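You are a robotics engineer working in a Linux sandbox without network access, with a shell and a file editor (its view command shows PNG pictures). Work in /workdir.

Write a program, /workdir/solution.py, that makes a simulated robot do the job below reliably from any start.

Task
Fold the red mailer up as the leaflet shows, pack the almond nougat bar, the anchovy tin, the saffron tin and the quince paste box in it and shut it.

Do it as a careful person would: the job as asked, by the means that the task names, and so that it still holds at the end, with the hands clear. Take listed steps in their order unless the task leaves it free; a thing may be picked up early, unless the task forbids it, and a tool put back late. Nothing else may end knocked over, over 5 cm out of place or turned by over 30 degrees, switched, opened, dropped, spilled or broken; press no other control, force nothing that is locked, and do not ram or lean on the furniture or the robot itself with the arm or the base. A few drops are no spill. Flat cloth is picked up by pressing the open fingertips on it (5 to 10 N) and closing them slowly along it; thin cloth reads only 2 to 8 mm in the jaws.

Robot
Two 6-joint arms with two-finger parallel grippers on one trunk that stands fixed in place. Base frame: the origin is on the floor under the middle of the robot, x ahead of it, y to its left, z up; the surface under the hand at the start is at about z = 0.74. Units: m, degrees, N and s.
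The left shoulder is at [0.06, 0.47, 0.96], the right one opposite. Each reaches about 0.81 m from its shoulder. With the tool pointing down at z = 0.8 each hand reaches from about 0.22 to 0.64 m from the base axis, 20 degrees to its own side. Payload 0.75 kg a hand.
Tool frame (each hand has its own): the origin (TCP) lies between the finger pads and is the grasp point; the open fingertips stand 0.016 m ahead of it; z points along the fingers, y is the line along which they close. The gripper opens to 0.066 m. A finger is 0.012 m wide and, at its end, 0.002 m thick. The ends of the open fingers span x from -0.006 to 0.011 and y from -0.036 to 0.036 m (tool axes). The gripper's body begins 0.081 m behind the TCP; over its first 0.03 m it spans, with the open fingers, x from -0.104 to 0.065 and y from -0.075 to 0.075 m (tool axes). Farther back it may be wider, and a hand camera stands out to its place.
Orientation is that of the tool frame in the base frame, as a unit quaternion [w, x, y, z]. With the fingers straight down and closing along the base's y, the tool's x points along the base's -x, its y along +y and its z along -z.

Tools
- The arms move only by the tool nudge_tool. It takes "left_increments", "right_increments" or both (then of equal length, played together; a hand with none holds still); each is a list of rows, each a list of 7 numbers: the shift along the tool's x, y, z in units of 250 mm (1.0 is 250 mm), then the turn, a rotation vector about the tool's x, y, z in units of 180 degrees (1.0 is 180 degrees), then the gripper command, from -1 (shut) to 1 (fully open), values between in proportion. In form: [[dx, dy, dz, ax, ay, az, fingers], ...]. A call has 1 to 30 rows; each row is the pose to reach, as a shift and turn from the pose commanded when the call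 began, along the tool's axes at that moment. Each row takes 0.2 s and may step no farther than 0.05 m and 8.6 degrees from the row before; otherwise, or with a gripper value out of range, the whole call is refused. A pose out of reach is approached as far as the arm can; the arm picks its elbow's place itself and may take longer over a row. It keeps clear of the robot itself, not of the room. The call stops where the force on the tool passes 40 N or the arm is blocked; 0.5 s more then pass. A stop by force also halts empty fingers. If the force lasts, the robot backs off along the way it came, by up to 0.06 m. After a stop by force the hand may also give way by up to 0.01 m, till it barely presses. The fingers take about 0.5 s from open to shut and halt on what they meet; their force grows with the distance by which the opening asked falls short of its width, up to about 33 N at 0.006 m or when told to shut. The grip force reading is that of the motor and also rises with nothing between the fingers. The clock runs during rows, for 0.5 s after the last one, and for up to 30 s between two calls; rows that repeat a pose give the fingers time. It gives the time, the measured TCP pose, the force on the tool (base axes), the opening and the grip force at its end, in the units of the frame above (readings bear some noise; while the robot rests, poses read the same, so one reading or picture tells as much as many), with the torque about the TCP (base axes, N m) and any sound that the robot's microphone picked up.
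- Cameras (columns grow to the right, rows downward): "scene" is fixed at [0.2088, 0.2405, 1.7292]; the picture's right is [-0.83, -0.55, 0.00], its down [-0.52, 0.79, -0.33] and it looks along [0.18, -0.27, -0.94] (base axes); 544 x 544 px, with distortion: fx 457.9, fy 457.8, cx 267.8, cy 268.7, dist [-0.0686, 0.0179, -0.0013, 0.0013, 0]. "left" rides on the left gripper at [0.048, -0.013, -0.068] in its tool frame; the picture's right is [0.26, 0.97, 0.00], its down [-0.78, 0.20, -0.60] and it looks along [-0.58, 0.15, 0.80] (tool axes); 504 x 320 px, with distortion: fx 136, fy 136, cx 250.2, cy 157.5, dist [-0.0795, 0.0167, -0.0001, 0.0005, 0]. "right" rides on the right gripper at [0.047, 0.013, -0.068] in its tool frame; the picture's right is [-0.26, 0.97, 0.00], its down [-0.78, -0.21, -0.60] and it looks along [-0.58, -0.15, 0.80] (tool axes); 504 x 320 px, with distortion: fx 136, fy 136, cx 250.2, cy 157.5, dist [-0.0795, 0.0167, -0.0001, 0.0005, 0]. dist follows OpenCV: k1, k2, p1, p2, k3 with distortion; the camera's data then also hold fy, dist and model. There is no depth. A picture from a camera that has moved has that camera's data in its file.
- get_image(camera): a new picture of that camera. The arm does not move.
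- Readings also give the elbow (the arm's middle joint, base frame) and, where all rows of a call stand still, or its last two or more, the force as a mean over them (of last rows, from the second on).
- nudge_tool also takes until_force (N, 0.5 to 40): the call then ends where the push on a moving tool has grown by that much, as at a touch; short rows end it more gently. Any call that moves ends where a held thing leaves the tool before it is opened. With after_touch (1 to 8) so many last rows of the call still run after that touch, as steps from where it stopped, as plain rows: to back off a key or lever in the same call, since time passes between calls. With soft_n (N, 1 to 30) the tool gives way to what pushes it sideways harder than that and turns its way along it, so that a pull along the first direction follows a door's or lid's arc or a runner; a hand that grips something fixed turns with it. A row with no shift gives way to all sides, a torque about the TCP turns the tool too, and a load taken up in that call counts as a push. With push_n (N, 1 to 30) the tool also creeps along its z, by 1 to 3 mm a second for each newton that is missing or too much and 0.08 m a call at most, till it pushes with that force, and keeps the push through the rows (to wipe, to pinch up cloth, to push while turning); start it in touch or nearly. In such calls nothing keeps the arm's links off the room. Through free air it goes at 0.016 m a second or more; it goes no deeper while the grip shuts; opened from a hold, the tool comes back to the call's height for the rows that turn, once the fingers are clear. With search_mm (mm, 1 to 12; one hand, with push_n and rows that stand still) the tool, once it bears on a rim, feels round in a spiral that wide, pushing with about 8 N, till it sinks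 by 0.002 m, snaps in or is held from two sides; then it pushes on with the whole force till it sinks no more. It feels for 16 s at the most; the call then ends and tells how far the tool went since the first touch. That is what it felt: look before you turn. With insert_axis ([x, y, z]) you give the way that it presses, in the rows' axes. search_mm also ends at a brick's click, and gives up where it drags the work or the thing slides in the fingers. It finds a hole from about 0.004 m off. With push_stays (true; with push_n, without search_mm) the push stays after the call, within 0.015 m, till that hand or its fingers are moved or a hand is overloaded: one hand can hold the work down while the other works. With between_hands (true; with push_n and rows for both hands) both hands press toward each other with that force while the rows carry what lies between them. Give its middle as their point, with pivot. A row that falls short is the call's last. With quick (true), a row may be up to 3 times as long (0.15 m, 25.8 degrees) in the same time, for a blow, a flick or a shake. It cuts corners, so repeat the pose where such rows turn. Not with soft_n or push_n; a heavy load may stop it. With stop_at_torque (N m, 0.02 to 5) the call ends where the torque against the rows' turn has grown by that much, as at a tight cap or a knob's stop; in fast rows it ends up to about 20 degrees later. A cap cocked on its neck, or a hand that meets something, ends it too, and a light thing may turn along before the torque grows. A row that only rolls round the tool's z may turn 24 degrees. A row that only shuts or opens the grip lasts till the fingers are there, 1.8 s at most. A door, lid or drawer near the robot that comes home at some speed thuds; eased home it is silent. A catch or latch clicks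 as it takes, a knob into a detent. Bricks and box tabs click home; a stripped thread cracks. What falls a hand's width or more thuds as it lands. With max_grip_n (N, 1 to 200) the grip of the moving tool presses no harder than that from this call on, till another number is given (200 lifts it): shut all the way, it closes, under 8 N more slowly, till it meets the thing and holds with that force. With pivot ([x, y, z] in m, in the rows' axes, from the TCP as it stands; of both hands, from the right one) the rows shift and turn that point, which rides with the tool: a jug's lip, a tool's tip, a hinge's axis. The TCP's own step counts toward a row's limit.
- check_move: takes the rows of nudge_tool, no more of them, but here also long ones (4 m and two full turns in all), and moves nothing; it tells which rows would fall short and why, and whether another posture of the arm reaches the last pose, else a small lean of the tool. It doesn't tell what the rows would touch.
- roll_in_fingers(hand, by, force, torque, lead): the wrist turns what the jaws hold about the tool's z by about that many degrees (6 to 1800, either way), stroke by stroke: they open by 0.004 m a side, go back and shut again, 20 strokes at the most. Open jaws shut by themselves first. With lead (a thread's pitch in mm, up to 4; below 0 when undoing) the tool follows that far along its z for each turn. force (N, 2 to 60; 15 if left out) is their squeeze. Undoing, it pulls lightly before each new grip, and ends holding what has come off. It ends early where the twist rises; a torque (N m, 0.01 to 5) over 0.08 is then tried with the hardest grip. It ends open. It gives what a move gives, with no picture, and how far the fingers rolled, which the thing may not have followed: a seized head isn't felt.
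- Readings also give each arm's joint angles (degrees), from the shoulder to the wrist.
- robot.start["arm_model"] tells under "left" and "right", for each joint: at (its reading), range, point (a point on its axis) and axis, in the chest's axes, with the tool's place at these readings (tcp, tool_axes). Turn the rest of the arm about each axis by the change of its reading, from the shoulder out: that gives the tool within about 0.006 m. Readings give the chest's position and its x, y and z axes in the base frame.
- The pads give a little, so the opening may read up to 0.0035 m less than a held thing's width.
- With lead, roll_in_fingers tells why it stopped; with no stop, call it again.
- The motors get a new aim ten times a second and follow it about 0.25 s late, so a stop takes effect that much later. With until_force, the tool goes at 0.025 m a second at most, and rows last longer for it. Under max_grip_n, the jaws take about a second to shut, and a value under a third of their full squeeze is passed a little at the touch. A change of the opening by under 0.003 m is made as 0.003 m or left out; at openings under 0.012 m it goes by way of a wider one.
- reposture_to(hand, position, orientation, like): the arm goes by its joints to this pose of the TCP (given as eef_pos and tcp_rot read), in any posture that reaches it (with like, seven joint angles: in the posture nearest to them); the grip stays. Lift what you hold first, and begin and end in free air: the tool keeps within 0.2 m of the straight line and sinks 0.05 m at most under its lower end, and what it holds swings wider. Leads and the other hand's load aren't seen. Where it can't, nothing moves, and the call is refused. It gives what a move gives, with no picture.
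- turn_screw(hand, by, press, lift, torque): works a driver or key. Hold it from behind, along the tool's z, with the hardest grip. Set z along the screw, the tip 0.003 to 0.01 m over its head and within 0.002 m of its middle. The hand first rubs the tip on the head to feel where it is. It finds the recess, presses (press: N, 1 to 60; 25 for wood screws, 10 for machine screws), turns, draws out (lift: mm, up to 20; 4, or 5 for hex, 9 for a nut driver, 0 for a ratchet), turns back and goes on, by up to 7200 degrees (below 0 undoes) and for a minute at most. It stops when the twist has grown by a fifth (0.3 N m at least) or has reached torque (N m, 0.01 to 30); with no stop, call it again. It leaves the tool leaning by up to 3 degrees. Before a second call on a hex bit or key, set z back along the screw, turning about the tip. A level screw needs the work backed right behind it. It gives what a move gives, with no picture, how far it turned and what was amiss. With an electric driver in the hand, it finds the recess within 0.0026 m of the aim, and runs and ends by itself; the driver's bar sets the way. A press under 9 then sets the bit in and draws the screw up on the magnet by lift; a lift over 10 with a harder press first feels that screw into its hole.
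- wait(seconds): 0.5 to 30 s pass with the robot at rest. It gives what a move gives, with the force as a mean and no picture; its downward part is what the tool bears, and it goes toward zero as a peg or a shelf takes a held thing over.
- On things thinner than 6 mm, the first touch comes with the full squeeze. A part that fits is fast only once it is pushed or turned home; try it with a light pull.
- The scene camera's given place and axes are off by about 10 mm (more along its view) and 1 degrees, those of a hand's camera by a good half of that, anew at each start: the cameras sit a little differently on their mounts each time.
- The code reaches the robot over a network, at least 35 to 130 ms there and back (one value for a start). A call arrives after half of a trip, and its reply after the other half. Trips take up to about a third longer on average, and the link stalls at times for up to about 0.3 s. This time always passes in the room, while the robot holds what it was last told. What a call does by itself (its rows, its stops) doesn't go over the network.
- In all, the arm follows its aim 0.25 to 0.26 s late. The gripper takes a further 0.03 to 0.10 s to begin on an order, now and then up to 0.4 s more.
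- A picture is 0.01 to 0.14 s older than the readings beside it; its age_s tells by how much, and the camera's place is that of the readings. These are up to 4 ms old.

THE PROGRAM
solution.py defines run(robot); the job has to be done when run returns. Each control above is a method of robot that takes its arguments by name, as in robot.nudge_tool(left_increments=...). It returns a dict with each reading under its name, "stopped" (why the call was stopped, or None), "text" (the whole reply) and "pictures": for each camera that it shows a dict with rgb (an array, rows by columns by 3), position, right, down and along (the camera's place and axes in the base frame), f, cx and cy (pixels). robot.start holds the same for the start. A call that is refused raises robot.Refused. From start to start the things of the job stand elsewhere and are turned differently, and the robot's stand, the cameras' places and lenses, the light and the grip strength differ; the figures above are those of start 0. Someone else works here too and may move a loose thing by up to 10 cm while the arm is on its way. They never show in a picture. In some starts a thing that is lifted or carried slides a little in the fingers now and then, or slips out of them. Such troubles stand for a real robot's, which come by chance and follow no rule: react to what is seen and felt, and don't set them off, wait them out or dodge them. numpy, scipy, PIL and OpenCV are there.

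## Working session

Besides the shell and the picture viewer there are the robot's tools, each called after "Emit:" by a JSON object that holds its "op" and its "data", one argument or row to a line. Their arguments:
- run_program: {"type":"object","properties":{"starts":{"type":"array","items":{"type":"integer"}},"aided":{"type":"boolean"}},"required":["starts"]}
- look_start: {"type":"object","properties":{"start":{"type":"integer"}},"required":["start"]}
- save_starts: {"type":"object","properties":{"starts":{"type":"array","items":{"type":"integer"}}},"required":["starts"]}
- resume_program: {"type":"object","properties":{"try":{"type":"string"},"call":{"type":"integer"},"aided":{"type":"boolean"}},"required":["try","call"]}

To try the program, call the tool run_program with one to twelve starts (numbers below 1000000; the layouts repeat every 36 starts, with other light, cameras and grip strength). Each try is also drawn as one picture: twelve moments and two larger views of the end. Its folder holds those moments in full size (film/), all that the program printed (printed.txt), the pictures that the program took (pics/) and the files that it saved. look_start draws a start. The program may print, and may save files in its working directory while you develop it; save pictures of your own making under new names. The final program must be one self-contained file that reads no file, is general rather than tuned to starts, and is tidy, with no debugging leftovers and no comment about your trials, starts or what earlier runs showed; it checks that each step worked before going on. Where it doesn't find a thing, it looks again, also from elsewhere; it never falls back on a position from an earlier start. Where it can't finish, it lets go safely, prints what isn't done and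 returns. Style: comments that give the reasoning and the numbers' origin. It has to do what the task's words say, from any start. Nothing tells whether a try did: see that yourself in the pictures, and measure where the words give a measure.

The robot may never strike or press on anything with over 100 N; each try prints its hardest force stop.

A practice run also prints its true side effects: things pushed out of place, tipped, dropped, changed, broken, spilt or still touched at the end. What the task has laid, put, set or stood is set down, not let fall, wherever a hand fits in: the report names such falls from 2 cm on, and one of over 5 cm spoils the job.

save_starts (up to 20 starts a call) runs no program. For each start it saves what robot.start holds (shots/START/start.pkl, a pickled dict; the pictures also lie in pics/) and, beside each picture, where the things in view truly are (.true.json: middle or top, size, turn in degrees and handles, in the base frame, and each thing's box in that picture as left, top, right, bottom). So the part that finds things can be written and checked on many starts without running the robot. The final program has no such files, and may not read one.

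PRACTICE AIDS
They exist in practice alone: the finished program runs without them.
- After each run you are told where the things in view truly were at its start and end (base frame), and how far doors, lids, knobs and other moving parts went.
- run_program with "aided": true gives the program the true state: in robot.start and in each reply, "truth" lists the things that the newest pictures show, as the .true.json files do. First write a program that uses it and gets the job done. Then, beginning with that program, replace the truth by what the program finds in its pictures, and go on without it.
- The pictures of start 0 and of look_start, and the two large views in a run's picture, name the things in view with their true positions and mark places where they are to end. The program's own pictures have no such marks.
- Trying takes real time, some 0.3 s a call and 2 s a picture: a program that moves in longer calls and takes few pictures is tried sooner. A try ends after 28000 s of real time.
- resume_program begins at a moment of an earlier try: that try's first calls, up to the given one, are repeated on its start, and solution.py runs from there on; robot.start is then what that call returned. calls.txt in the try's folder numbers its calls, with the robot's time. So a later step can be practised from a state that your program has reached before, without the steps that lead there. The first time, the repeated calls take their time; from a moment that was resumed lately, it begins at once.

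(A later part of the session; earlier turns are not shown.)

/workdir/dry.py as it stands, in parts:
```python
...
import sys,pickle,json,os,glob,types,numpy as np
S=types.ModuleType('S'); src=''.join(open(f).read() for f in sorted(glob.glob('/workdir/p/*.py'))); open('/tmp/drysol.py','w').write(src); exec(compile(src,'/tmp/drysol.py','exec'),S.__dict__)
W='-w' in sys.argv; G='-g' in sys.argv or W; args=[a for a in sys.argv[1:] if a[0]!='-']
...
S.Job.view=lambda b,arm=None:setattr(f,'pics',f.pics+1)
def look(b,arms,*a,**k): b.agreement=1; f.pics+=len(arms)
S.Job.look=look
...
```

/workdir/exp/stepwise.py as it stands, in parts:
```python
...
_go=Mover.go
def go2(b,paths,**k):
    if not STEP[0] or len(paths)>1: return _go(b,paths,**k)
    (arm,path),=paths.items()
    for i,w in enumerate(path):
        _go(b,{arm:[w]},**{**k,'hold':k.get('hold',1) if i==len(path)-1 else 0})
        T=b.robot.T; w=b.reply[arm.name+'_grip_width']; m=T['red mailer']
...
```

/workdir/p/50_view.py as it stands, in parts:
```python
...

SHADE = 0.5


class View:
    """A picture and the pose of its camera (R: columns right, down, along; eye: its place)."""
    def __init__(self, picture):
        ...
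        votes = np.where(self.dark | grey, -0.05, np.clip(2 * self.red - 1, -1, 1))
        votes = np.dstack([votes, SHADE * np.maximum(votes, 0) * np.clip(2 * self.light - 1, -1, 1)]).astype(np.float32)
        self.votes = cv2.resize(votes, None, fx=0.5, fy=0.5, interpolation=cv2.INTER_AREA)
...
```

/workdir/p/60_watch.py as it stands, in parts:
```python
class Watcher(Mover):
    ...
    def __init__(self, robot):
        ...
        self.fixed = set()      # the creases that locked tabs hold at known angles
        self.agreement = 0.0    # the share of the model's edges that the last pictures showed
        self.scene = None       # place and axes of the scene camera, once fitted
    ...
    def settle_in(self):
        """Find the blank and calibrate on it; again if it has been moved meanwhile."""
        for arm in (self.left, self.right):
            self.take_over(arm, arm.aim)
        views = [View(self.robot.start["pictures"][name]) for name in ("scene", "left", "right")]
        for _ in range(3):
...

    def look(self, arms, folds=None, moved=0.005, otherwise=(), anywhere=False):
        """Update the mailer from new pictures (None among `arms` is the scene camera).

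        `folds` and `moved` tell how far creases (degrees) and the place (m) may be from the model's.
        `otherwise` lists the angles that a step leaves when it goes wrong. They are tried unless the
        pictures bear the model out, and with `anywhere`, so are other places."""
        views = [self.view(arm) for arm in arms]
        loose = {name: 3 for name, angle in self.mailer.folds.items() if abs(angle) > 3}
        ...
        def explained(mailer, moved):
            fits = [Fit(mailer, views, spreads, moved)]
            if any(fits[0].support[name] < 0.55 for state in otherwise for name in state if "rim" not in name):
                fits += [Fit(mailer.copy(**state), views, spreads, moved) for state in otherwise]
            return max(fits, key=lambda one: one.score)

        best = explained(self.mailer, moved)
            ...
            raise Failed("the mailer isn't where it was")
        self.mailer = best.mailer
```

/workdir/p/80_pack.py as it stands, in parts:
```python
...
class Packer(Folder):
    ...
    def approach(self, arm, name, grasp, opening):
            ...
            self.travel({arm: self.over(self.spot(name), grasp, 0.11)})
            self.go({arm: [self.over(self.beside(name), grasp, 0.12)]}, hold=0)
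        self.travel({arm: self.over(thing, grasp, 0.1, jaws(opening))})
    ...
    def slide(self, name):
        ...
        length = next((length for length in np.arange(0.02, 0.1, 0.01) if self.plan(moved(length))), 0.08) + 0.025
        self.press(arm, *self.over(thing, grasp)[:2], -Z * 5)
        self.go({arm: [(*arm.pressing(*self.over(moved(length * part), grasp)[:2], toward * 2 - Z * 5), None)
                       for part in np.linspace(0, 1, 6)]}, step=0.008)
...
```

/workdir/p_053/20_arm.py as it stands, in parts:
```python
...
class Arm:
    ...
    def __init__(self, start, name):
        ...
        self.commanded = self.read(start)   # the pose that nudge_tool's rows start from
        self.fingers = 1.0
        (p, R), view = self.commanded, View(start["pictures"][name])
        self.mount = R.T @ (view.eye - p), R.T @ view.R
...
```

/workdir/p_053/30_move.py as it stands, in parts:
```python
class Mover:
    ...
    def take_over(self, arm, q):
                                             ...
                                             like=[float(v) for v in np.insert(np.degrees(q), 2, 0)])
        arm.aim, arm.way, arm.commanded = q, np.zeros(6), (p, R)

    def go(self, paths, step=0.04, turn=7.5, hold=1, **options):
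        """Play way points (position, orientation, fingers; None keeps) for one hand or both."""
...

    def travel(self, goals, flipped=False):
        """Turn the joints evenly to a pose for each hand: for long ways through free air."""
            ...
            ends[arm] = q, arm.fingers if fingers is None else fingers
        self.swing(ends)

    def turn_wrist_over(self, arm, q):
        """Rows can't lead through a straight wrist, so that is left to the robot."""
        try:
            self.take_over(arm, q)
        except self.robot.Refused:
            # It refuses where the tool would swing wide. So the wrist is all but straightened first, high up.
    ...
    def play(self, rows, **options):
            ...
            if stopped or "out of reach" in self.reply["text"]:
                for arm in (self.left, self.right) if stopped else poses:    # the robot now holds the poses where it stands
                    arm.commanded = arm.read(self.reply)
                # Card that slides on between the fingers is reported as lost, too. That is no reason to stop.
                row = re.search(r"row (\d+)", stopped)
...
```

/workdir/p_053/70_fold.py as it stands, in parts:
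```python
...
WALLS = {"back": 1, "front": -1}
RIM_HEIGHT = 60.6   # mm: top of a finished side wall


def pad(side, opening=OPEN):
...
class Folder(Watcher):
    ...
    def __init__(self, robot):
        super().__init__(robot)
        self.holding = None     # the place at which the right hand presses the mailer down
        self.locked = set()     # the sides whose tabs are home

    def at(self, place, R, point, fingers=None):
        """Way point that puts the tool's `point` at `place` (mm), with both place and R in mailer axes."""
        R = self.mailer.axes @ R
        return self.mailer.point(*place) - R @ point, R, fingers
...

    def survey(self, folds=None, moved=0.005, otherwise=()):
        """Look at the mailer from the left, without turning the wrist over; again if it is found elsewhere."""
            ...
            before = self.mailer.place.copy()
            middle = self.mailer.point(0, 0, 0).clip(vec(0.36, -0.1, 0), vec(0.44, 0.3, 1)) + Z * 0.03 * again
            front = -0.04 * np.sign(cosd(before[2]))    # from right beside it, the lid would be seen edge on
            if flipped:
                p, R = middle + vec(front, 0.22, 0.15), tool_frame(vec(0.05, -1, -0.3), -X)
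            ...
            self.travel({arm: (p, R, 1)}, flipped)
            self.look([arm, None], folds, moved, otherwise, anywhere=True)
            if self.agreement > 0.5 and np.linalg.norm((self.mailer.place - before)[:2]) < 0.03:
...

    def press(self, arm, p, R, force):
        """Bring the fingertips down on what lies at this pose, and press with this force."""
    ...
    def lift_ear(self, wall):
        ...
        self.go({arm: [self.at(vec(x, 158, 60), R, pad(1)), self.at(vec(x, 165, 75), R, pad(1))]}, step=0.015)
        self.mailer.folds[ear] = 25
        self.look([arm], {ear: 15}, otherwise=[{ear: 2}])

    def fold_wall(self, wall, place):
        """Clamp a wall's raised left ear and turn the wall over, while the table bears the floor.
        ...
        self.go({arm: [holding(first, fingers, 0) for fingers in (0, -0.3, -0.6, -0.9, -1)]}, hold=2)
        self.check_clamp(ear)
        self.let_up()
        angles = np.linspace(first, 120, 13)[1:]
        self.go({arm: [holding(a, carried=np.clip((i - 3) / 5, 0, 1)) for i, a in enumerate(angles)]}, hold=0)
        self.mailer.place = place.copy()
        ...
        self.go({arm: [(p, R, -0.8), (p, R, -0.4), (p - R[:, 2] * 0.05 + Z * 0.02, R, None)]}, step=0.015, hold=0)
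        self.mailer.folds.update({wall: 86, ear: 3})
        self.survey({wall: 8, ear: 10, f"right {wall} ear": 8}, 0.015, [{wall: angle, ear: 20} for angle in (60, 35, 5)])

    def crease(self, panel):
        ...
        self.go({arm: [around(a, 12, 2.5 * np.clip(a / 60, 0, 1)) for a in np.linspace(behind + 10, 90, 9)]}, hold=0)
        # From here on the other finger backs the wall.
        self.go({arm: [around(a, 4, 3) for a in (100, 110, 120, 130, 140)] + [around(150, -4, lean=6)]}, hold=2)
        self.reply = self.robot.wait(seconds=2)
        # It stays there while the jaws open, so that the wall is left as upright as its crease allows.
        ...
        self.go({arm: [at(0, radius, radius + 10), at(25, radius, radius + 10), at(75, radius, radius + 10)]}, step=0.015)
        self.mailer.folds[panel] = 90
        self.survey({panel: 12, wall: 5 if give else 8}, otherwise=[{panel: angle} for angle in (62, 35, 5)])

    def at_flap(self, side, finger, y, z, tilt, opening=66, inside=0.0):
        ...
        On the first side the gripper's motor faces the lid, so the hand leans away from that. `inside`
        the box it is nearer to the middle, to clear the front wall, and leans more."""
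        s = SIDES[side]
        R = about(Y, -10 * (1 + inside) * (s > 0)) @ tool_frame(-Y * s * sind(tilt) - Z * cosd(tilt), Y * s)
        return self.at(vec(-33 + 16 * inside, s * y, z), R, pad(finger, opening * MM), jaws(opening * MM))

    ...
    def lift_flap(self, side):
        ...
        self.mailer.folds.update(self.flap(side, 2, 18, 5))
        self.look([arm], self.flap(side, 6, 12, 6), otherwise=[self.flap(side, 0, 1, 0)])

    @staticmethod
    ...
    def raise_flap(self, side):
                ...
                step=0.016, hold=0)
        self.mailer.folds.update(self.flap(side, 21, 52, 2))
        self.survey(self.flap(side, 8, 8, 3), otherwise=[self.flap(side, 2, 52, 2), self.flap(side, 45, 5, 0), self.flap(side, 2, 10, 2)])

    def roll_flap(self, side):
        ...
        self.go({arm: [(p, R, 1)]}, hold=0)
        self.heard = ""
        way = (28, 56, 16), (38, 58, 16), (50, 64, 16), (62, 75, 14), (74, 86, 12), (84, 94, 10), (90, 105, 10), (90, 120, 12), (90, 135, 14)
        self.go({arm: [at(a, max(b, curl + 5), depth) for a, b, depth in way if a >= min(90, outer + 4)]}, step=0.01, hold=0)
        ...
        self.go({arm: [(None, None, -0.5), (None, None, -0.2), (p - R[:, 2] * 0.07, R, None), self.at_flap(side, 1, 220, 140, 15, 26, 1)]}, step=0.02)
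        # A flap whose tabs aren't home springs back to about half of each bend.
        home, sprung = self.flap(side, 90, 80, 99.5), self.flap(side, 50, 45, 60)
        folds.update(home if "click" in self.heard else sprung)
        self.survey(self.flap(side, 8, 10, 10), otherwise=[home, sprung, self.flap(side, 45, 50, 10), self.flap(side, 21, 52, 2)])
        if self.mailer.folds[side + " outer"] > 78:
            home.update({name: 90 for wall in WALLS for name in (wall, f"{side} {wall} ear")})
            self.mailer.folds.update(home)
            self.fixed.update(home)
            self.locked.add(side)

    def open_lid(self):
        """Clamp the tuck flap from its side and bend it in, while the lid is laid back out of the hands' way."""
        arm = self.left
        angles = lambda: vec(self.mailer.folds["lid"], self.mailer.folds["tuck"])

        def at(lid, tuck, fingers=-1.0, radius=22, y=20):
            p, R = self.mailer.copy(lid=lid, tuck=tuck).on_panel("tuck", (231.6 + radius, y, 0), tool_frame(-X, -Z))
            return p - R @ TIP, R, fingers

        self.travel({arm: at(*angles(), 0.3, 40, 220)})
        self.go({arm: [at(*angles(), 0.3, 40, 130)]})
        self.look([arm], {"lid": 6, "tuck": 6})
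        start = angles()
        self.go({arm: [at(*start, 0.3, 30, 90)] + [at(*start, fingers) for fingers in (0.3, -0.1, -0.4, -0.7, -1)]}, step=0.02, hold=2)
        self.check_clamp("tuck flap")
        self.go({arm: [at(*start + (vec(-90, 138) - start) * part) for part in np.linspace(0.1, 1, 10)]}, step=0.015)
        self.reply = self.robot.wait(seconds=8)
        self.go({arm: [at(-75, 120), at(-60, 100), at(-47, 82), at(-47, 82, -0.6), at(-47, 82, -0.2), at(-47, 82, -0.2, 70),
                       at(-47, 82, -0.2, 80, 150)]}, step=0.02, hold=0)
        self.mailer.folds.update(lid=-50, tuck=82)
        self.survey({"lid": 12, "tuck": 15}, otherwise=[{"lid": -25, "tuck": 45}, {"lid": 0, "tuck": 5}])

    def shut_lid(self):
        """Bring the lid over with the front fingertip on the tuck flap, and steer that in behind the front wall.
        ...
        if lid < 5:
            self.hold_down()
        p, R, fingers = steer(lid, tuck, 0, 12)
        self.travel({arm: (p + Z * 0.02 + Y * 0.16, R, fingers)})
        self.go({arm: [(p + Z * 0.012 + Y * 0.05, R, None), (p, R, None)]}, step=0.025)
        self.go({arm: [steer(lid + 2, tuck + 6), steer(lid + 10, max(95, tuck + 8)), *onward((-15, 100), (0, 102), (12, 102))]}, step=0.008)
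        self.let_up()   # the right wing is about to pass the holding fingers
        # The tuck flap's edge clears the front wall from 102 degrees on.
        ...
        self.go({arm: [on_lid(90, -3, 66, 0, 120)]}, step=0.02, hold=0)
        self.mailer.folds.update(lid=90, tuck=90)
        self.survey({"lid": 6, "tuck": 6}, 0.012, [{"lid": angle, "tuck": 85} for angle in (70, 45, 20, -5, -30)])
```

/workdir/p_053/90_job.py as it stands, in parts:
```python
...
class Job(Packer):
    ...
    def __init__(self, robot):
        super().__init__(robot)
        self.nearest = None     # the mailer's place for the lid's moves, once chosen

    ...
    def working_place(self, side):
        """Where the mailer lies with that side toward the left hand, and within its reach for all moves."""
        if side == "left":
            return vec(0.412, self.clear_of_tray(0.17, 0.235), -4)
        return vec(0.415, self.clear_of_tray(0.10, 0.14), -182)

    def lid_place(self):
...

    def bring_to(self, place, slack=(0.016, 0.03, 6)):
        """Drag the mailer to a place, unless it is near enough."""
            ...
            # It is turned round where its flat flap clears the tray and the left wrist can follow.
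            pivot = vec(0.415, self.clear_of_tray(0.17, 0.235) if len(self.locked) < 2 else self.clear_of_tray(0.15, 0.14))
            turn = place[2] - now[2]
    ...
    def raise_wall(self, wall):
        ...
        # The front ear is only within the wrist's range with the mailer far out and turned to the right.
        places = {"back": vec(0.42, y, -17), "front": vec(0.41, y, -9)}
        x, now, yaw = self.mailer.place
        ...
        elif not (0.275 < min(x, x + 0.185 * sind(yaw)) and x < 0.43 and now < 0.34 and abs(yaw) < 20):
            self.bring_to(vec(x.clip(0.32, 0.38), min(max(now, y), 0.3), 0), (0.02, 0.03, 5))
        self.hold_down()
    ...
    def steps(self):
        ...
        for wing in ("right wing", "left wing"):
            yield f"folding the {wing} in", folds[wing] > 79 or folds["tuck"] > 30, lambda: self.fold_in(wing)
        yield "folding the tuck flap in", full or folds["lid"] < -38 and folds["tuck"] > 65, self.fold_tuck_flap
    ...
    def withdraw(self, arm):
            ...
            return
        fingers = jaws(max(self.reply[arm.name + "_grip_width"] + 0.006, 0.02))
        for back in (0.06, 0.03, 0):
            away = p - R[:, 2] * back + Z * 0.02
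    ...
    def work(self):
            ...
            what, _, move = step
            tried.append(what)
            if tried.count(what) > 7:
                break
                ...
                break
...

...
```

View /workdir/v/a.png

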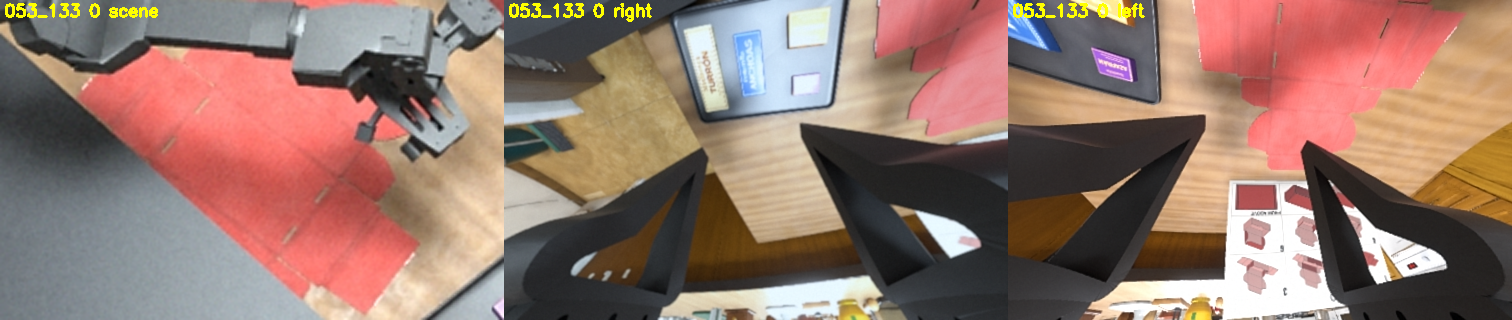

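```bash
cd /workdir && cat > /tmp/t.py <<'EOF'
exec(open('/workdir/src/a45.py').read())
L=LOG('053_133'); last=None; seen=[]
for e in L:
    t=e['T'].get('mailer leaflet')
    if t is not last: seen.append((e['n'],*t['centre'][:2])); last=t
print([s for s in seen if s[0]<400])
print([(e['n'],e['T']['red mailer']['centre'][:2],e['T']['red mailer']['yaw']+90) for e in L if e['n'] in(0,44,50,56,60,70,80,90,95,200,235,243,244,245,246,247,248)])
for run in sorted(os.listdir('runs')):
    if not run.startswith(('053','045','046')): continue
    L=LOG(run); c=[(e['n'],e['T']['mailer leaflet']) for e in L if 'mailer leaflet' in e['T']]
    if c: print(run,int(run.split('start')[1])%36,c[0][0],c[0][1]['centre'][:2],c[0][1]['yaw'],c[-1][1]['centre'][:2] if c[-1][1]['centre']!=c[0][1]['centre'] else '',L[0]['T']['red mailer']['centre'][:2])
EOF
python3 /tmp/t.py; ls runs/053_start133 runs/053_start133/film
```

```text
[(95, 0.685, 0.196), (96, 0.685, 0.196), (97, 0.685, 0.196), (98, 0.685, 0.196), (99, 0.685, 0.196), (248, 0.694, 0.167), (249, 0.694, 0.167), (339, 0.706, 0.164), (340, 0.706, 0.164), (341, 0.706, 0.164)]
[(0, [0.262, 0.141], 4.0), (44, [0.262, 0.141], 4.0), (50, [0.305, 0.154], 3.0), (56, [0.306, 0.154], 3.0), (60, [0.306, 0.154], 3.0), (70, [0.31, 0.155], 3.0), (80, [0.31, 0.155], 3.0), (90, [0.309, 0.155], 4.0), (95, [0.423, 0.175], -22.0), (200, [0.43, 0.171], -5.0), (235, [0.431, 0.169], -5.0), (243, [0.43, 0.169], -5.0), (244, [0.432, 0.168], -6.0), (245, [0.427, 0.161], 242.0), (246, [0.428, 0.095], 177.0), (247, [0.428, 0.095], 178.0), (248, [0.428, 0.095], 178.0)]
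045_start38 2 76 [0.734, 0.253] -79.0  [0.304, 0.176]
045_start43 7 478 [0.705, 0.116] -91.0  [0.253, 0.152]
046_start74 2 75 [0.734, 0.253] -79.0  [0.304, 0.177]
046_start90 18 74 [0.718, 0.433] -87.0  [0.303, 0.322]
046_start97 25 95 [0.687, 0.197] -86.0  [0.262, 0.141]
053_start110 2 75 [0.734, 0.253] -79.0  [0.304, 0.176]
053_start114 6 513 [0.763, 0.172] -105.0  [0.29, 0.251]
053_start115 7 315 [0.705, 0.116] -91.0  [0.253, 0.152]
053_start121 13 276 [0.821, 0.289] -86.0  [0.406, 0.235]
053_start126 18 78 [0.717, 0.433] -87.0  [0.303, 0.322]
053_start133 25 95 [0.685, 0.196] -87.0 [0.706, 0.164] [0.262, 0.141]
053_start135 27 107 [0.71, 0.197] -104.0  [0.251, 0.144]
runs/053_start133:
calls.txt
dev.txt
film
film.png
log.pkl
pics
pics.bin
printed.txt
solution.py

runs/053_start133/film:
00_0s.png
01_56s.png
02_108s.png
03_164s.png
04_265s.png
05_396s.png
06_581s.png
07_653s.png
08_756s.png
09_839s.png
10_981s.png
11_1128s.png
```

```bash
cd /workdir && python3 - <<'EOF'
import cv2,numpy as np
ims=[cv2.imread(f'/workdir/runs/053_start133/film/{n}.png') for n in('04_265s','05_396s','06_581s','09_839s')]
print(ims[0].shape)
ims=[cv2.resize(i,None,fx=640/i.shape[1],fy=640/i.shape[1]) for i in ims]
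cv2.imwrite('/workdir/v/a.png',np.vstack([np.hstack(ims[:2]),np.hstack(ims[2:])]))
EOF
```

```text
(400, 640, 3)
```

View /workdir/v/a.png

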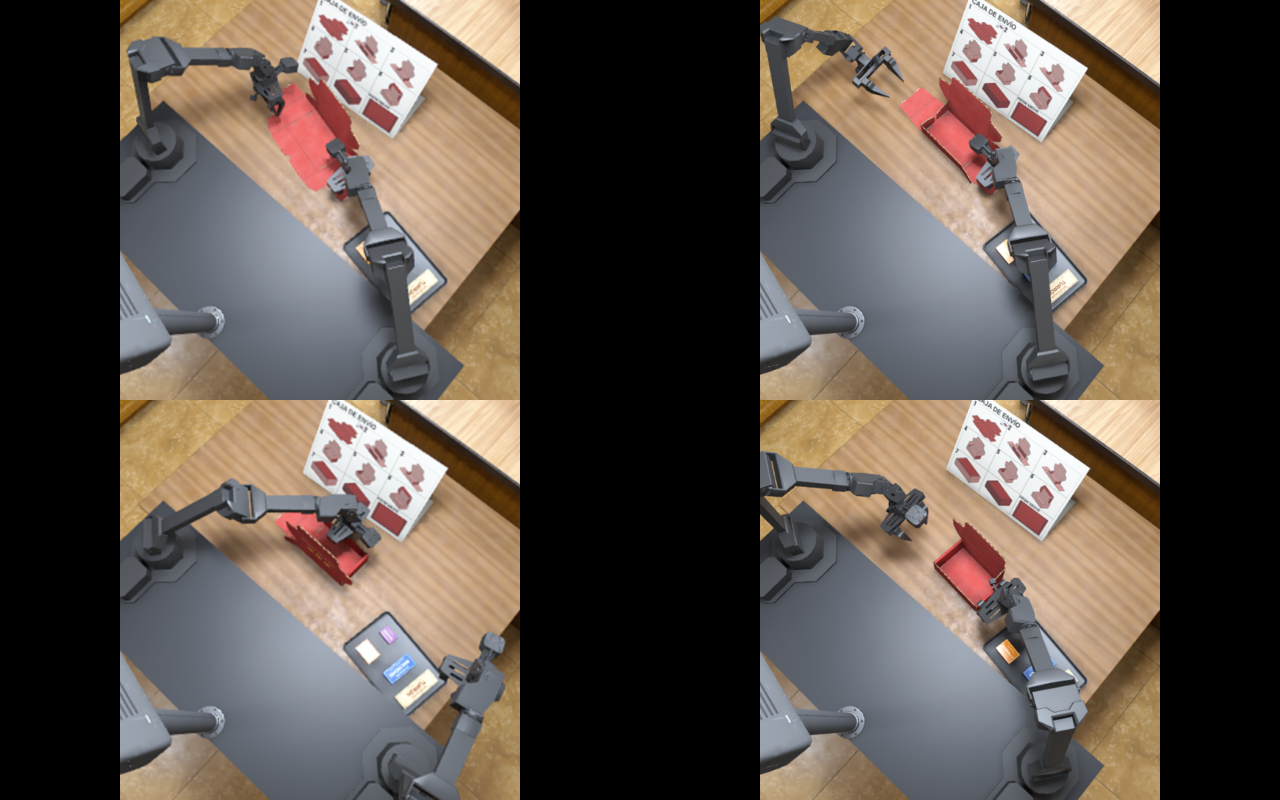

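```bash
cd /workdir && python3 - <<'EOF'
exec(open('/workdir/src/ed.py').read())
import re,glob
# go(): one hand only
for f in glob.glob('/workdir/p/*.py'):
    s=open(f).read(); out=''; i=0
    while (j:=s.find('self.go({arm: ',i))>=0:
        k=j+len('self.go({arm: '); depth=1; e=k
        while depth: depth+={'{':1,'}':-1}.get(s[e],0); e+=1
        body=s[k:e-1].replace('\n'+' '*2,'\n',0)
        body=re.sub(r'\n  ',r'\n',body)
        out+=s[i:j]+'self.go(arm, '+body; i=e
    open(f,'w').write(out+s[i:])
f='p/30_move.py'
s=open('/workdir/'+f).read(); a=s.index('    def go(self'); z=s.index('    def travel(self')
s=s[:a]+'''    def go(self, arm, path, step=0.04, turn=7.5, hold=1, **options):
        """Play way points (position, orientation, fingers; None keeps) in rows of `step` m and `turn` degrees at most."""
        (p, R), fingers, q, way, rows = arm.pose(arm.aim), arm.fingers, arm.aim, arm.way, []
        for point in path:
            to, turned, fingers = (old if new is None else new for old, new in zip((p, R, fingers), point))
            swing = rotvec(R.T @ turned)
            count = int(np.ceil(max(0.5, np.linalg.norm(to - p) / step, np.degrees(np.linalg.norm(swing)) / turn)))
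            for part in np.arange(1, count + 1) / count:
                new = arm.reach(p + (to - p) * part, R @ rotation(swing * part), q)
                if new is None:
                    raise Failed(f"the {arm.name} hand can't reach {to.round(3)}")
                way = np.clip(way + (new - q) / np.radians(0.08), -1, 1)
                # With the wrist nearly straight, a small turn of the tool is a large one of the forearm.
                pieces = 1 + int(np.abs(new - q).max() / np.radians(12))
                rows += [(arm.command(q + (new - q) * (i + 1) / pieces, way), fingers) for i in range(pieces)]
                q = new
            p, R = to, turned
        arm.aim, arm.way = q, way
        self.play({arm: rows + rows[-1:] * hold}, **options)

'''+s[z:]
open('/workdir/'+f,'w').write(s)
sub(f,"arm.aim, arm.way, arm.commanded = q, np.zeros(6), (p, R)","arm.aim, arm.way, arm.commanded, arm.in_step = q, np.zeros(6), (p, R), True")
sub(f,'''        self.swing(ends)

''','''        self.swing(ends)
        for arm in goals:
            if not arm.in_step:
                with suppress(self.robot.Refused):
                    self.take_over(arm, arm.aim)

''')
sub(f,'''                for arm in (self.left, self.right) if stopped else poses:    # the robot now holds the poses where it stands
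                    arm.commanded = arm.read(self.reply)
''','''                # The robot now holds the poses at which it stopped. The readings give those only to within
                # 2 degrees, which would make a centimetre farther on.
                for arm in (self.left, self.right) if stopped else poses:
                    arm.commanded, arm.in_step = arm.read(self.reply), False
''')
sub('p/20_arm.py','''        self.fingers = 1.0
''','''        self.in_step = False                # whether that is known exactly
        self.fingers = 1.0
''')
sub('p/00_head.py','import re\n','import re\nfrom contextlib import suppress\n')
sub('p/60_watch.py','''        for arm in (self.left, self.right):
            self.take_over(arm, arm.aim)
''','')
EOF
grep -n "self.go({" p/*.py; grep -n "go(" dry.py src/dev3.py | cut -c1-100; sed -n 80,120p dry.py; cat dryall.sh
```

```text
    S.Job.settle_in=lambda b:(setattr(f,'b',b),setattr(b,"mailer",S.Mailer(*m["centre"][:2],m["yaw"]+90)),b.park(b.left,b.right))
    print('start',n,m['centre'][:2],m['yaw']+90,end=' '); S.run(f); print('   t',round(f.t),'calls',f.calls,'pics',f.pics,*f.extra)
cd /workdir; (python3 dry.py $1 $(seq 0 17) > /tmp/d1.txt 2>&1 & python3 dry.py $1 $(seq 18 35) > /tmp/d2.txt 2>&1; wait); cat /tmp/d1.txt /tmp/d2.txt | sed 's/The mailer is folded, packed and shut./OK/; s/drag\[0.42, 0.1[0-9]*, -182.0\]//; s/calls [0-9]* pics [0-9]*//' | paste -sd' ' | sed 's/start /\n/g' | cut -c1-${2:-240}Traceback (most recent call last):
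  File "<stdin>", line 58, in <module>
  File "<string>", line 2, in sub
AssertionError: ('/workdir/p/00_head.py', 'import re\n', 0)
```

```bash
cd /workdir && python3 - <<'EOF'
exec(open('/workdir/src/ed.py').read())
sub('p/10_math.py','import re\n','import re\nfrom contextlib import suppress\n')
sub('p/60_watch.py','''        for arm in (self.left, self.right):
            self.take_over(arm, arm.aim)
''','')
sub('p/50_view.py','SHADE = 0.5\n\n\n','')
sub('p/50_view.py','SHADE * np.maximum(votes, 0) * np.clip(2 * self.light - 1, -1, 1)','np.maximum(votes, 0) * np.clip(self.light - 0.5, -0.5, 0.5)')
# --- outcomes
f='p/60_watch.py'
sub(f,'''        self.agreement = 0.0 ''','''        self.outcomes = []      # the angles that the move under way can leave, whether it works or not
        self.agreement = 0.0 ''')
sub(f,'''    def look(self, arms, folds=None, moved=0.005, otherwise=(), anywhere=False):''','''    def expect(self, *outcomes):
        """Note the angles that a move can leave: first if it works, then if it doesn't."""
        self.outcomes = outcomes

    def look(self, arms, folds=None, moved=0.005, anywhere=False):''')
sub(f,'''        `folds` and `moved` tell how far creases (degrees) and the place (m) may be from the model's.
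        `otherwise` lists the angles that a step leaves when it goes wrong. They are tried unless the
        pictures bear the model out, and with `anywhere`, so are other places."""
''','''        `folds` and `moved` tell how far creases (degrees) and the place (m) may be from the model's.
        Unless the pictures bear the model out, the move's other outcomes are tried too, and with
        `anywhere`, so are other places."""
''')
sub(f,'''            fits = [Fit(mailer, views, spreads, moved)]
            if any(fits[0].support[name] < 0.55 for state in otherwise for name in state if "rim" not in name):
                fits += [Fit(mailer.copy(**state), views, spreads, moved) for state in otherwise]
''','''            fits = [Fit(mailer, views, spreads, moved)]
            if any(fits[0].support[name] < 0.6 for state in self.outcomes for name in state if "rim" not in name):
                fits += [Fit(other, views, spreads, moved) for state in self.outcomes
                         if (other := mailer.copy(**state)).folds != mailer.folds]
''')
sub(f,'''        self.mailer = best.mailer
''','''        self.mailer = best.mailer
        if best.agreement > 0.5:
            self.expect()
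''')
f='p/70_fold.py'
sub(f,'''        self.locked = set()     # the sides whose tabs are home
''','''        self.locked = set()     # the sides whose tabs are home
        self.clicked = set()    # the sides whose tabs were heard to click
        self.tries = 1          # how often the present step has been begun
''')
sub(f,'''    def survey(self, folds=None, moved=0.005, otherwise=()):''','''    def survey(self, folds=None, moved=0.005):''')
sub(f,'''            middle = self.mailer.point(0, 0, 0).clip(vec(0.36, -0.1, 0), vec(0.44, 0.3, 1)) + Z * 0.03 * again
            front = -0.04 * np.sign(cosd(before[2]))    # from right beside it, the lid would be seen edge on
''','''            middle = self.mailer.point(0, 0, 0).clip(vec(0.36, -0.1, 0), vec(0.44, 0.3, 1)) + Z * 0.02 * again
            # From right beside it the lid would be seen edge on. A second try is judged from elsewhere.
            front = (0.0, -0.035)[(self.tries + again) % 2] * np.sign(cosd(before[2]))
''')
sub(f,"self.look([arm, None], folds, moved, otherwise, anywhere=True)","self.look([arm, None], folds, moved, anywhere=True)")
sub(f,'''    def press(self, arm, p, R, force):''','''    def check(self, spreads, moved=0.005):
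        """See what a move has done, starting from what it was meant to do."""
        self.mailer.folds.update(self.outcomes[0])
        self.survey(spreads, moved)

    def press(self, arm, p, R, force):''')
sub(f,'''        self.mailer.folds[ear] = 25
        self.look([arm], {ear: 15}, otherwise=[{ear: 2}])
''','''        self.mailer.folds[ear] = 25
        self.expect({ear: 2})
        self.look([arm], {ear: 15})
''')
sub(f,'''        self.check_clamp(ear)
        self.let_up()
''','''        self.check_clamp(ear)
        self.let_up()
        self.expect({wall: 86, ear: 3}, *({wall: angle, ear: 20} for angle in (60, 35, 5)))
''')
sub(f,'''        self.mailer.folds.update({wall: 86, ear: 3})
        self.survey({wall: 8, ear: 10, f"right {wall} ear": 8}, 0.015, [{wall: angle, ear: 20} for angle in (60, 35, 5)])
''','''        self.check({wall: 8, ear: 10, f"right {wall} ear": 8}, 0.015)
''')
sub(f,'''        self.go(arm, [outside, at(radius + 4''','''        self.expect(*({panel: angle} for angle in (92, 62, 35, 5)))
        self.go(arm, [outside, at(radius + 4''')
sub(f,'''        self.mailer.folds[panel] = 90
        self.survey({panel: 12, wall: 5 if give else 8}, otherwise=[{panel: angle} for angle in (62, 35, 5)])
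''','''        self.check({panel: 12, wall: 5 if give else 8})
''')
sub(f,'''        # From here on the other finger backs the wall.
        self.go(arm, [around(a, 4, 3) for a in (100, 110, 120, 130, 140)] + [around(150, -4, lean=6)], hold=2)
''','''        # From here on the other finger backs the wall. A wing is pinched flatter: short of square, it would land on the rim.
        pinch = around(150, -4 if give else -7, lean=6)
        self.go(arm, [around(a, 4, 3) for a in (100, 110, 120, 130, 140)] + [pinch], hold=3)
''')
sub(f,'''        the box it is nearer to the middle, to clear the front wall, and leans more."""
        s = SIDES[side]
        R = about(Y, -10 * (1 + inside) * (s > 0)) @ tool_frame(-Y * s * sind(tilt) - Z * cosd(tilt), Y * s)
''','''        the box it is nearer to the middle, to clear the front wall, and leans more; but far to the left
        that would straighten the wrist, so there it leans less once it is past the wing."""
        s, eased = SIDES[side], np.interp(self.mailer.place[1], (0.23, 0.3), (0, 6)) * np.interp(tilt, (15, 35), (1, 0))
        R = about(Y, -(10 + inside * (10 - eased)) * (s > 0)) @ tool_frame(-Y * s * sind(tilt) - Z * cosd(tilt), Y * s)
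''')
sub(f,'''        self.look([arm], self.flap(side, 6, 12, 6), otherwise=[self.flap(side, 0, 1, 0)])
''','''        self.expect(self.flap(side, 0, 1, 0))
        self.look([arm], self.flap(side, 6, 12, 6))
''')
sub(f,'''        self.go(arm, under((240, 30), (232, 7)), step=0.02, hold=0)
''','''        self.expect(*(self.flap(side, *angles) for angles in ((21, 50, 2), (2, 50, 2), (45, 5, 0), (2, 10, 2))))
        self.go(arm, under((240, 30), (232, 7)), step=0.02, hold=0)
''')
sub(f,'''        self.mailer.folds.update(self.flap(side, 21, 52, 2))
        self.survey(self.flap(side, 8, 8, 3), otherwise=[self.flap(side, 2, 52, 2), self.flap(side, 45, 5, 0), self.flap(side, 2, 10, 2)])
''','''        self.check(self.flap(side, 8, 8, 3))
''')
s=open('/workdir/'+f).read(); a=s.index('        self.heard = ""\n'); z=s.index('    def open_lid')
s=s[:a]+'''        # A flap whose tabs aren't home springs back to about half of each bend.
        self.expect(*(self.flap(side, *angles) for angles in (HOME, (50, 50, 62), (45, 50, 10), (21, 50, 2))))
        self.rolling, self.heard = side, ""
        way = (28, 56, 16), (38, 58, 16), (50, 64, 16), (62, 75, 14), (74, 86, 12), (84, 94, 10), (90, 105, 10), (90, 120, 12), (90, 135, 14)
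        self.go(arm, [at(a, max(b, curl + 5), depth) for a, b, depth in way if a >= min(90, outer + 4)], step=0.01, hold=0)
        for squeeze in (11, 14, 9, 14):
            # From here the tabs ride on the floor, and the wall has to rise by 4 mm. As the hand
            # turns back upright, the pad's friction helps with that.
            self.go(arm, [at(90, 148, 17), at(90, 157, 18), at(90, 165, 19), at(90, 173, 20), at(90, 180, 21), at(90, 180, 21, squeeze=10)],
                    step=0.004, turn=4, hold=5)
            # Squeezed hard, the wall can't sink into its slots. So the grip is eased to little more
            # than the 7 N with which it springs open, and the fingers stroke it down.
            p, R = arm.pose(arm.aim)
            self.go(arm, [(p, R, -1)], hold=4, max_grip_n=squeeze)
            self.go(arm, [(p - Z * 0.014, R, None)], step=0.002, hold=3)
            self.go(arm, [(p - Z * 0.007, R, jaws(0.016)), (p, R, None)], step=0.004, hold=0, max_grip_n=200)
            if "click" in self.heard:
                break
        self.go(arm, [(None, None, -0.2), (p - R[:, 2] * 0.07, R, 0.3), self.at_flap(side, 1, 220, 140, 15, 44, 1)], step=0.02)
        self.check(self.flap(side, 8, 10, 10))

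    def note_locked(self):
        """A side is locked if it stands upright and its tabs have clicked. With no click it is pinched twice more first."""
        side, self.rolling = self.rolling, None
        if side and "click" in self.heard:
            self.clicked.add(side)
        if side and self.mailer.folds[side + " outer"] > 78 and (side in self.clicked or self.tries > 2):
            home = {**self.flap(side, *HOME), **{name: 90 for wall in WALLS for name in (wall, f"{side} {wall} ear")}}
            self.mailer.folds.update(home)
            self.fixed.update(home)
            self.locked.add(side)

'''+s[z:]
open('/workdir/'+f,'w').write(s)
sub(f,"RIM_HEIGHT = 60.6   # mm: top of a finished side wall\n","RIM_HEIGHT = 60.6   # mm: top of a finished side wall\nHOME = 90, 80, 99.5     # the angles of its three creases\n")
sub(f,'''        self.clicked = set() ''','''        self.rolling = None     # the side that is being locked
        self.clicked = set() ''')
sub(f,'''        self.check_clamp("tuck flap")
''','''        self.check_clamp("tuck flap")
        self.expect({"lid": -50, "tuck": 82}, {"lid": -25, "tuck": 45}, {"lid": 0, "tuck": 5})
''')
sub(f,'''        self.mailer.folds.update(lid=-50, tuck=82)
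        self.survey({"lid": 12, "tuck": 15}, otherwise=[{"lid": -25, "tuck": 45}, {"lid": 0, "tuck": 5}])
''','''        self.check({"lid": 12, "tuck": 15})
''')
sub(f,'''        self.go(arm, [(p + Z * 0.012 + Y * 0.05, R, None), (p, R, None)], step=0.025)
''','''        self.expect(*({"lid": angle, "tuck": 88} for angle in (90, 70, 45, 20, -5, -30)))
        self.go(arm, [(p + Z * 0.012 + Y * 0.05, R, None), (p, R, None)], step=0.025)
''')
sub(f,'''        self.mailer.folds.update(lid=90, tuck=90)
        self.survey({"lid": 6, "tuck": 6}, 0.012, [{"lid": angle, "tuck": 85} for angle in (70, 45, 20, -5, -30)])
''','''        self.check({"lid": 6, "tuck": 6}, 0.012)
''')
f='p/90_job.py'
sub(f,'''        """Where the mailer lies with that side toward the left hand, and within its reach for all moves."""
        if side == "left":
            return vec(0.412, self.clear_of_tray(0.17, 0.235), -4)
        return vec(0.415, self.clear_of_tray(0.10, 0.14), -182)
''','''        """Where the mailer lies with that side toward the left hand: just far enough out for the wrist's
        range, because the hand comes near the leaflet at the far ear."""
        if side == "left":
            return vec(0.405, self.clear_of_tray(0.17, 0.235), -3)
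        return vec(0.405, self.clear_of_tray(0.10, 0.14), -181)
''')
sub(f,'"front": vec(0.41, y, -9)}','"front": vec(0.398, y, -7)}')
sub(f,"self.bring_to(vec(x.clip(0.32, 0.38), min(max(now, y), 0.3), 0), (0.02, 0.03, 5))","self.bring_to(vec(x.clip(0.3, 0.38), min(max(now, y), 0.3), 2), (0.016, 0.03, 5))")
sub(f,"slack=(0.016, 0.03, 6)","slack=(0.013, 0.03, 6)")
sub(f,"pivot = vec(0.415, ","pivot = vec(0.41, ")
sub(f,'''        self.hold_down()
        self.crease(panel)
''','''        self.hold_down()
        self.crease(panel)
        # A wing that stands at 84 degrees or less lands on the rim.
        if self.mailer.folds[panel] > max(83, 90 - 2 * self.tries):
            self.creased.add(panel)
''')
sub(f,'''        self.nearest = None ''','''        self.creased = set()    # the wings and ears that were seen to stand square
        self.nearest = None ''')
sub(f,'''folds[wing] > 79 or folds["tuck"] > 30''','''wing in self.creased''')
sub(f,'''        fingers = jaws(max(self.reply[arm.name + "_grip_width"] + 0.006, 0.02))
''','''        # Among the items there is little room to open; a springy flap needs a lot, or it would be carried along.
        fingers = jaws(max(self.reply[arm.name + "_grip_width"] + 0.006, 0.02))
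        wide = fingers if self.mailer.folds["tuck"] > 30 else 1
''')
sub(f,"self.go(arm, [(away, R, None), (high, R, None)], step=0.015)","self.go(arm, [((2 * p + away) / 3, R, (fingers + wide) / 2), (away, R, wide), (high, R, None)], step=0.012)")
sub(f,'''        self.holding = None
        for move in (lambda: self.carrying and self.put_back(), lambda: self.withdraw(self.left),
                     lambda: self.withdraw(self.right), lambda: self.park(self.right)):
            self.attempt("clearing the hands", move)
        self.carrying = None
''','''        press_again = lambda: self.go(self.right, [(None, None, None)])    # a stop has ended the right hand's push
        for move in (lambda: self.carrying and self.put_back(), lambda: self.holding is None or press_again(),
                     lambda: self.withdraw(self.left), lambda: self.withdraw(self.right), lambda: self.park(self.right)):
            self.attempt("clearing the hands", move)
        self.carrying = self.holding = None
''')
sub(f,'''            tried.append(what)
            if tried.count(what) > 7:
                break
            if not (self.attempt(what, move) or any(self.attempt("finding the mailer", self.recover) for _ in range(3))):
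                break
''','''            tried.append(what)
            self.tries = tried.count(what)
            if self.tries > 7:
                break
            if not (self.attempt(what, move) or any(self.attempt("finding the mailer", self.recover) for _ in range(3))):
                break
            self.note_locked()
''')
sub('p/80_pack.py',"self.press(arm, *self.over(thing, grasp)[:2], -Z * 5)","self.press(arm, *self.over(thing, grasp)[:2], -Z * 6.5)")
sub('p/80_pack.py',"toward * 2 - Z * 5)","toward * 2 - Z * 6.5)")
EOF
sed -i 's/self.go(arm, /self.go(arm, /' p/*.py; grep -n "otherwise" p/*.py; sed -n '/^def go2/,/^Mover.go/p' exp/stepwise.py >/dev/null; python3 - <<'EOF'
exec(open('/workdir/src/ed.py').read())
sub('exp/stepwise.py','''def go2(b,paths,**k):
    if not STEP[0] or len(paths)>1: return _go(b,paths,**k)
    (arm,path),=paths.items()
''','''def go2(b,arm,path,**k):
    if not STEP[0]: return _go(b,arm,path,**k)
''')
sub('exp/stepwise.py','_go(b,{arm:[w]},','_go(b,arm,[w],')
sub('src/a62.py',"    try: b.look([None]*len(vs),folds,moved,oth,anywhere=d['who']=='survey')","    b.outcomes=oth\n    try: b.look([None]*len(vs),folds,moved,anywhere=d['who']=='survey')")
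sub('dry.py',"def look(b,arms,*a,**k): b.agreement=1;","def look(b,arms,*a,**k): b.agreement=1; b.expect();")
EOF
export OMP_NUM_THREADS=1 OPENBLAS_NUM_THREADS=1; (python3 dry.py -w 18 > /tmp/d1.txt 2>&1 & python3 dry.py -w 25 >/tmp/d2.txt 2>&1; wait); cut -c1-200 /tmp/d1.txt /tmp/d2.txt
```

```text
p/50_view.py:192:        # The share of edges found is about 0.75 for a panel that is where the model has it, and 0.25 otherwise.
start 18 [0.303, 0.322] 2.0     ['pack_in:1782', 'pack:1633'] right [37, 28, 119, 36, 6, -42] J5:6
    ['pack_in:1782', 'pack:1634'] right [37, 28, 119, 36, 6, -42] J5:6
    ['pack_in:1782', 'pack:1633'] right [50, 28, 119, -31, 5, 36] J5:5
    ['pack_in:1782', 'pack:1634'] right [50, 28, 119, -31, 5, 36] J5:5
    ['shut_lid:1425', 'let_up:1099'] right [61, 30, 75, 12, 56, 149] hands:22
The mailer is folded, packed and shut.
   t 905 calls 369 pics 90 drag[0.4, 0.2, -181.0] drag[0.35, 0.16, -5.0] drag[0.36, 0.33, -5.0] anc:r28/49 anc:l0/0 qui:r28/-41 qui:l0/0 saf:r28/-41 saf:l0/0 alm:l28/49 drag[0.35, 0.16, -5.0]
start 25 [0.262, 0.141] 4.0     ['pack_in:1782', 'pack:1633'] right [35, 17, 135, 6, 31, -140] minx:0.177
    ['pack_in:1782', 'pack:1634'] right [35, 17, 135, 6, 31, -140] minx:0.177
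    ['carry:1667', 'onward:1663'] right [35, 9, 134, 5, 37, -138] minx:0.18
    ['slide:1599', 'press:1065'] right [54, 18, 124, 0, 38, 64] minx:0.189
    ['slide:1599', 'press:1066'] right [54, 21, 124, 0, 36, 64] minx:0.187
    ['pack_in:1782', 'pack:1633'] right [21, 12, 146, 5, 26, -153] minx:0.165
    ['pack_in:1782', 'pack:1634'] right [21, 12, 146, 5, 26, -153] minx:0.165
    ['carry:1667', 'onward:1663'] right [21, 3, 144, 4, 34, -151] minx:0.168
    ['shut_lid:1425', 'let_up:1099'] right [53, 13, 102, 18, 48, 137] hands:21
The mailer is folded, packed and shut.
   t 826 calls 332 pics 83 drag[0.3, 0.17, 2.0] drag[0.4, 0.1, -181.0] drag[0.35, 0.06, -5.0] anc:r4/85 slidequi qui:r16/-5 saf:r0/-5 alm:r4/85
```

```bash
cd /workdir && ls && wc -l p/*.py && cat p/00_head.py p/10_math.py
```

```text
dry.py
dryall.sh
exp
mk.py
p
p_045
p_053
pics
pv.py
runs
shots
solution.py
src
start0
tr.sh
v
     8 p/00_head.py
    68 p/10_math.py
   136 p/20_arm.py
   132 p/30_move.py
   158 p/40_mailer.py
   209 p/50_view.py
   110 p/55_items.py
   166 p/60_watch.py
   445 p/70_fold.py
   249 p/80_pack.py
   194 p/90_job.py
  1875 total
"""Fold the red mailer, pack the four treats in it and shut it.

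The arms are soft and read some degrees wrong, so both are first calibrated on the flat blank.
The left hand then folds while the right one holds the mailer down; the mailer is turned round
for its second side, because the tray is in the way on the right. The right hand packs.
A model of the mailer is fitted to new pictures after every step, and the next step is always
the first one that this model shows to be undone."""
import copy
import re
from contextlib import suppress

import cv2
import numpy as np
from scipy import ndimage

TABLE = 0.74        # height of the table top (m), from the task sheet
CARD = 0.0026       # thickness of the mailer's board
MM = 0.001
X, Y, Z = np.eye(3)


class Failed(Exception):
    """A step that could not be made to work."""


def vec(*parts):
    return np.array(parts, float)


def unit(v):
    return np.asarray(v, float) / np.linalg.norm(v)


def rotation(v):
    """Matrix of a rotation vector (radians)."""
    return cv2.Rodrigues(np.asarray(v, float))[0]


def rotvec(R):
    return cv2.Rodrigues(np.ascontiguousarray(R))[0].ravel()


def about(axis, degrees):
    return rotation(unit(axis) * np.radians(degrees))


def squared_up(R):
    """The rotation nearest to a matrix of rounded readings."""
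    u, _, v = np.linalg.svd(R)
    return u @ v


def from_quat(q):
    w, v = q[0], np.asarray(q[1:], float)
    return rotation(unit(v) * 2 * np.arctan2(np.linalg.norm(v), w))


def to_quat(R):
    v = rotvec(R)
    half = np.linalg.norm(v) / 2
    return [float(np.cos(half)), *map(float, unit(v) * np.sin(half))]


def tool_frame(fingers, closing):
    """Tool orientation from the way the fingers point and (roughly) the line they close along."""
    z = unit(fingers)
    y = unit(closing - z * (z @ closing))
    return np.column_stack([np.cross(y, z), y, z])


def cosd(a):
    return np.cos(np.radians(a))


def sind(a):
    return np.sin(np.radians(a))
```

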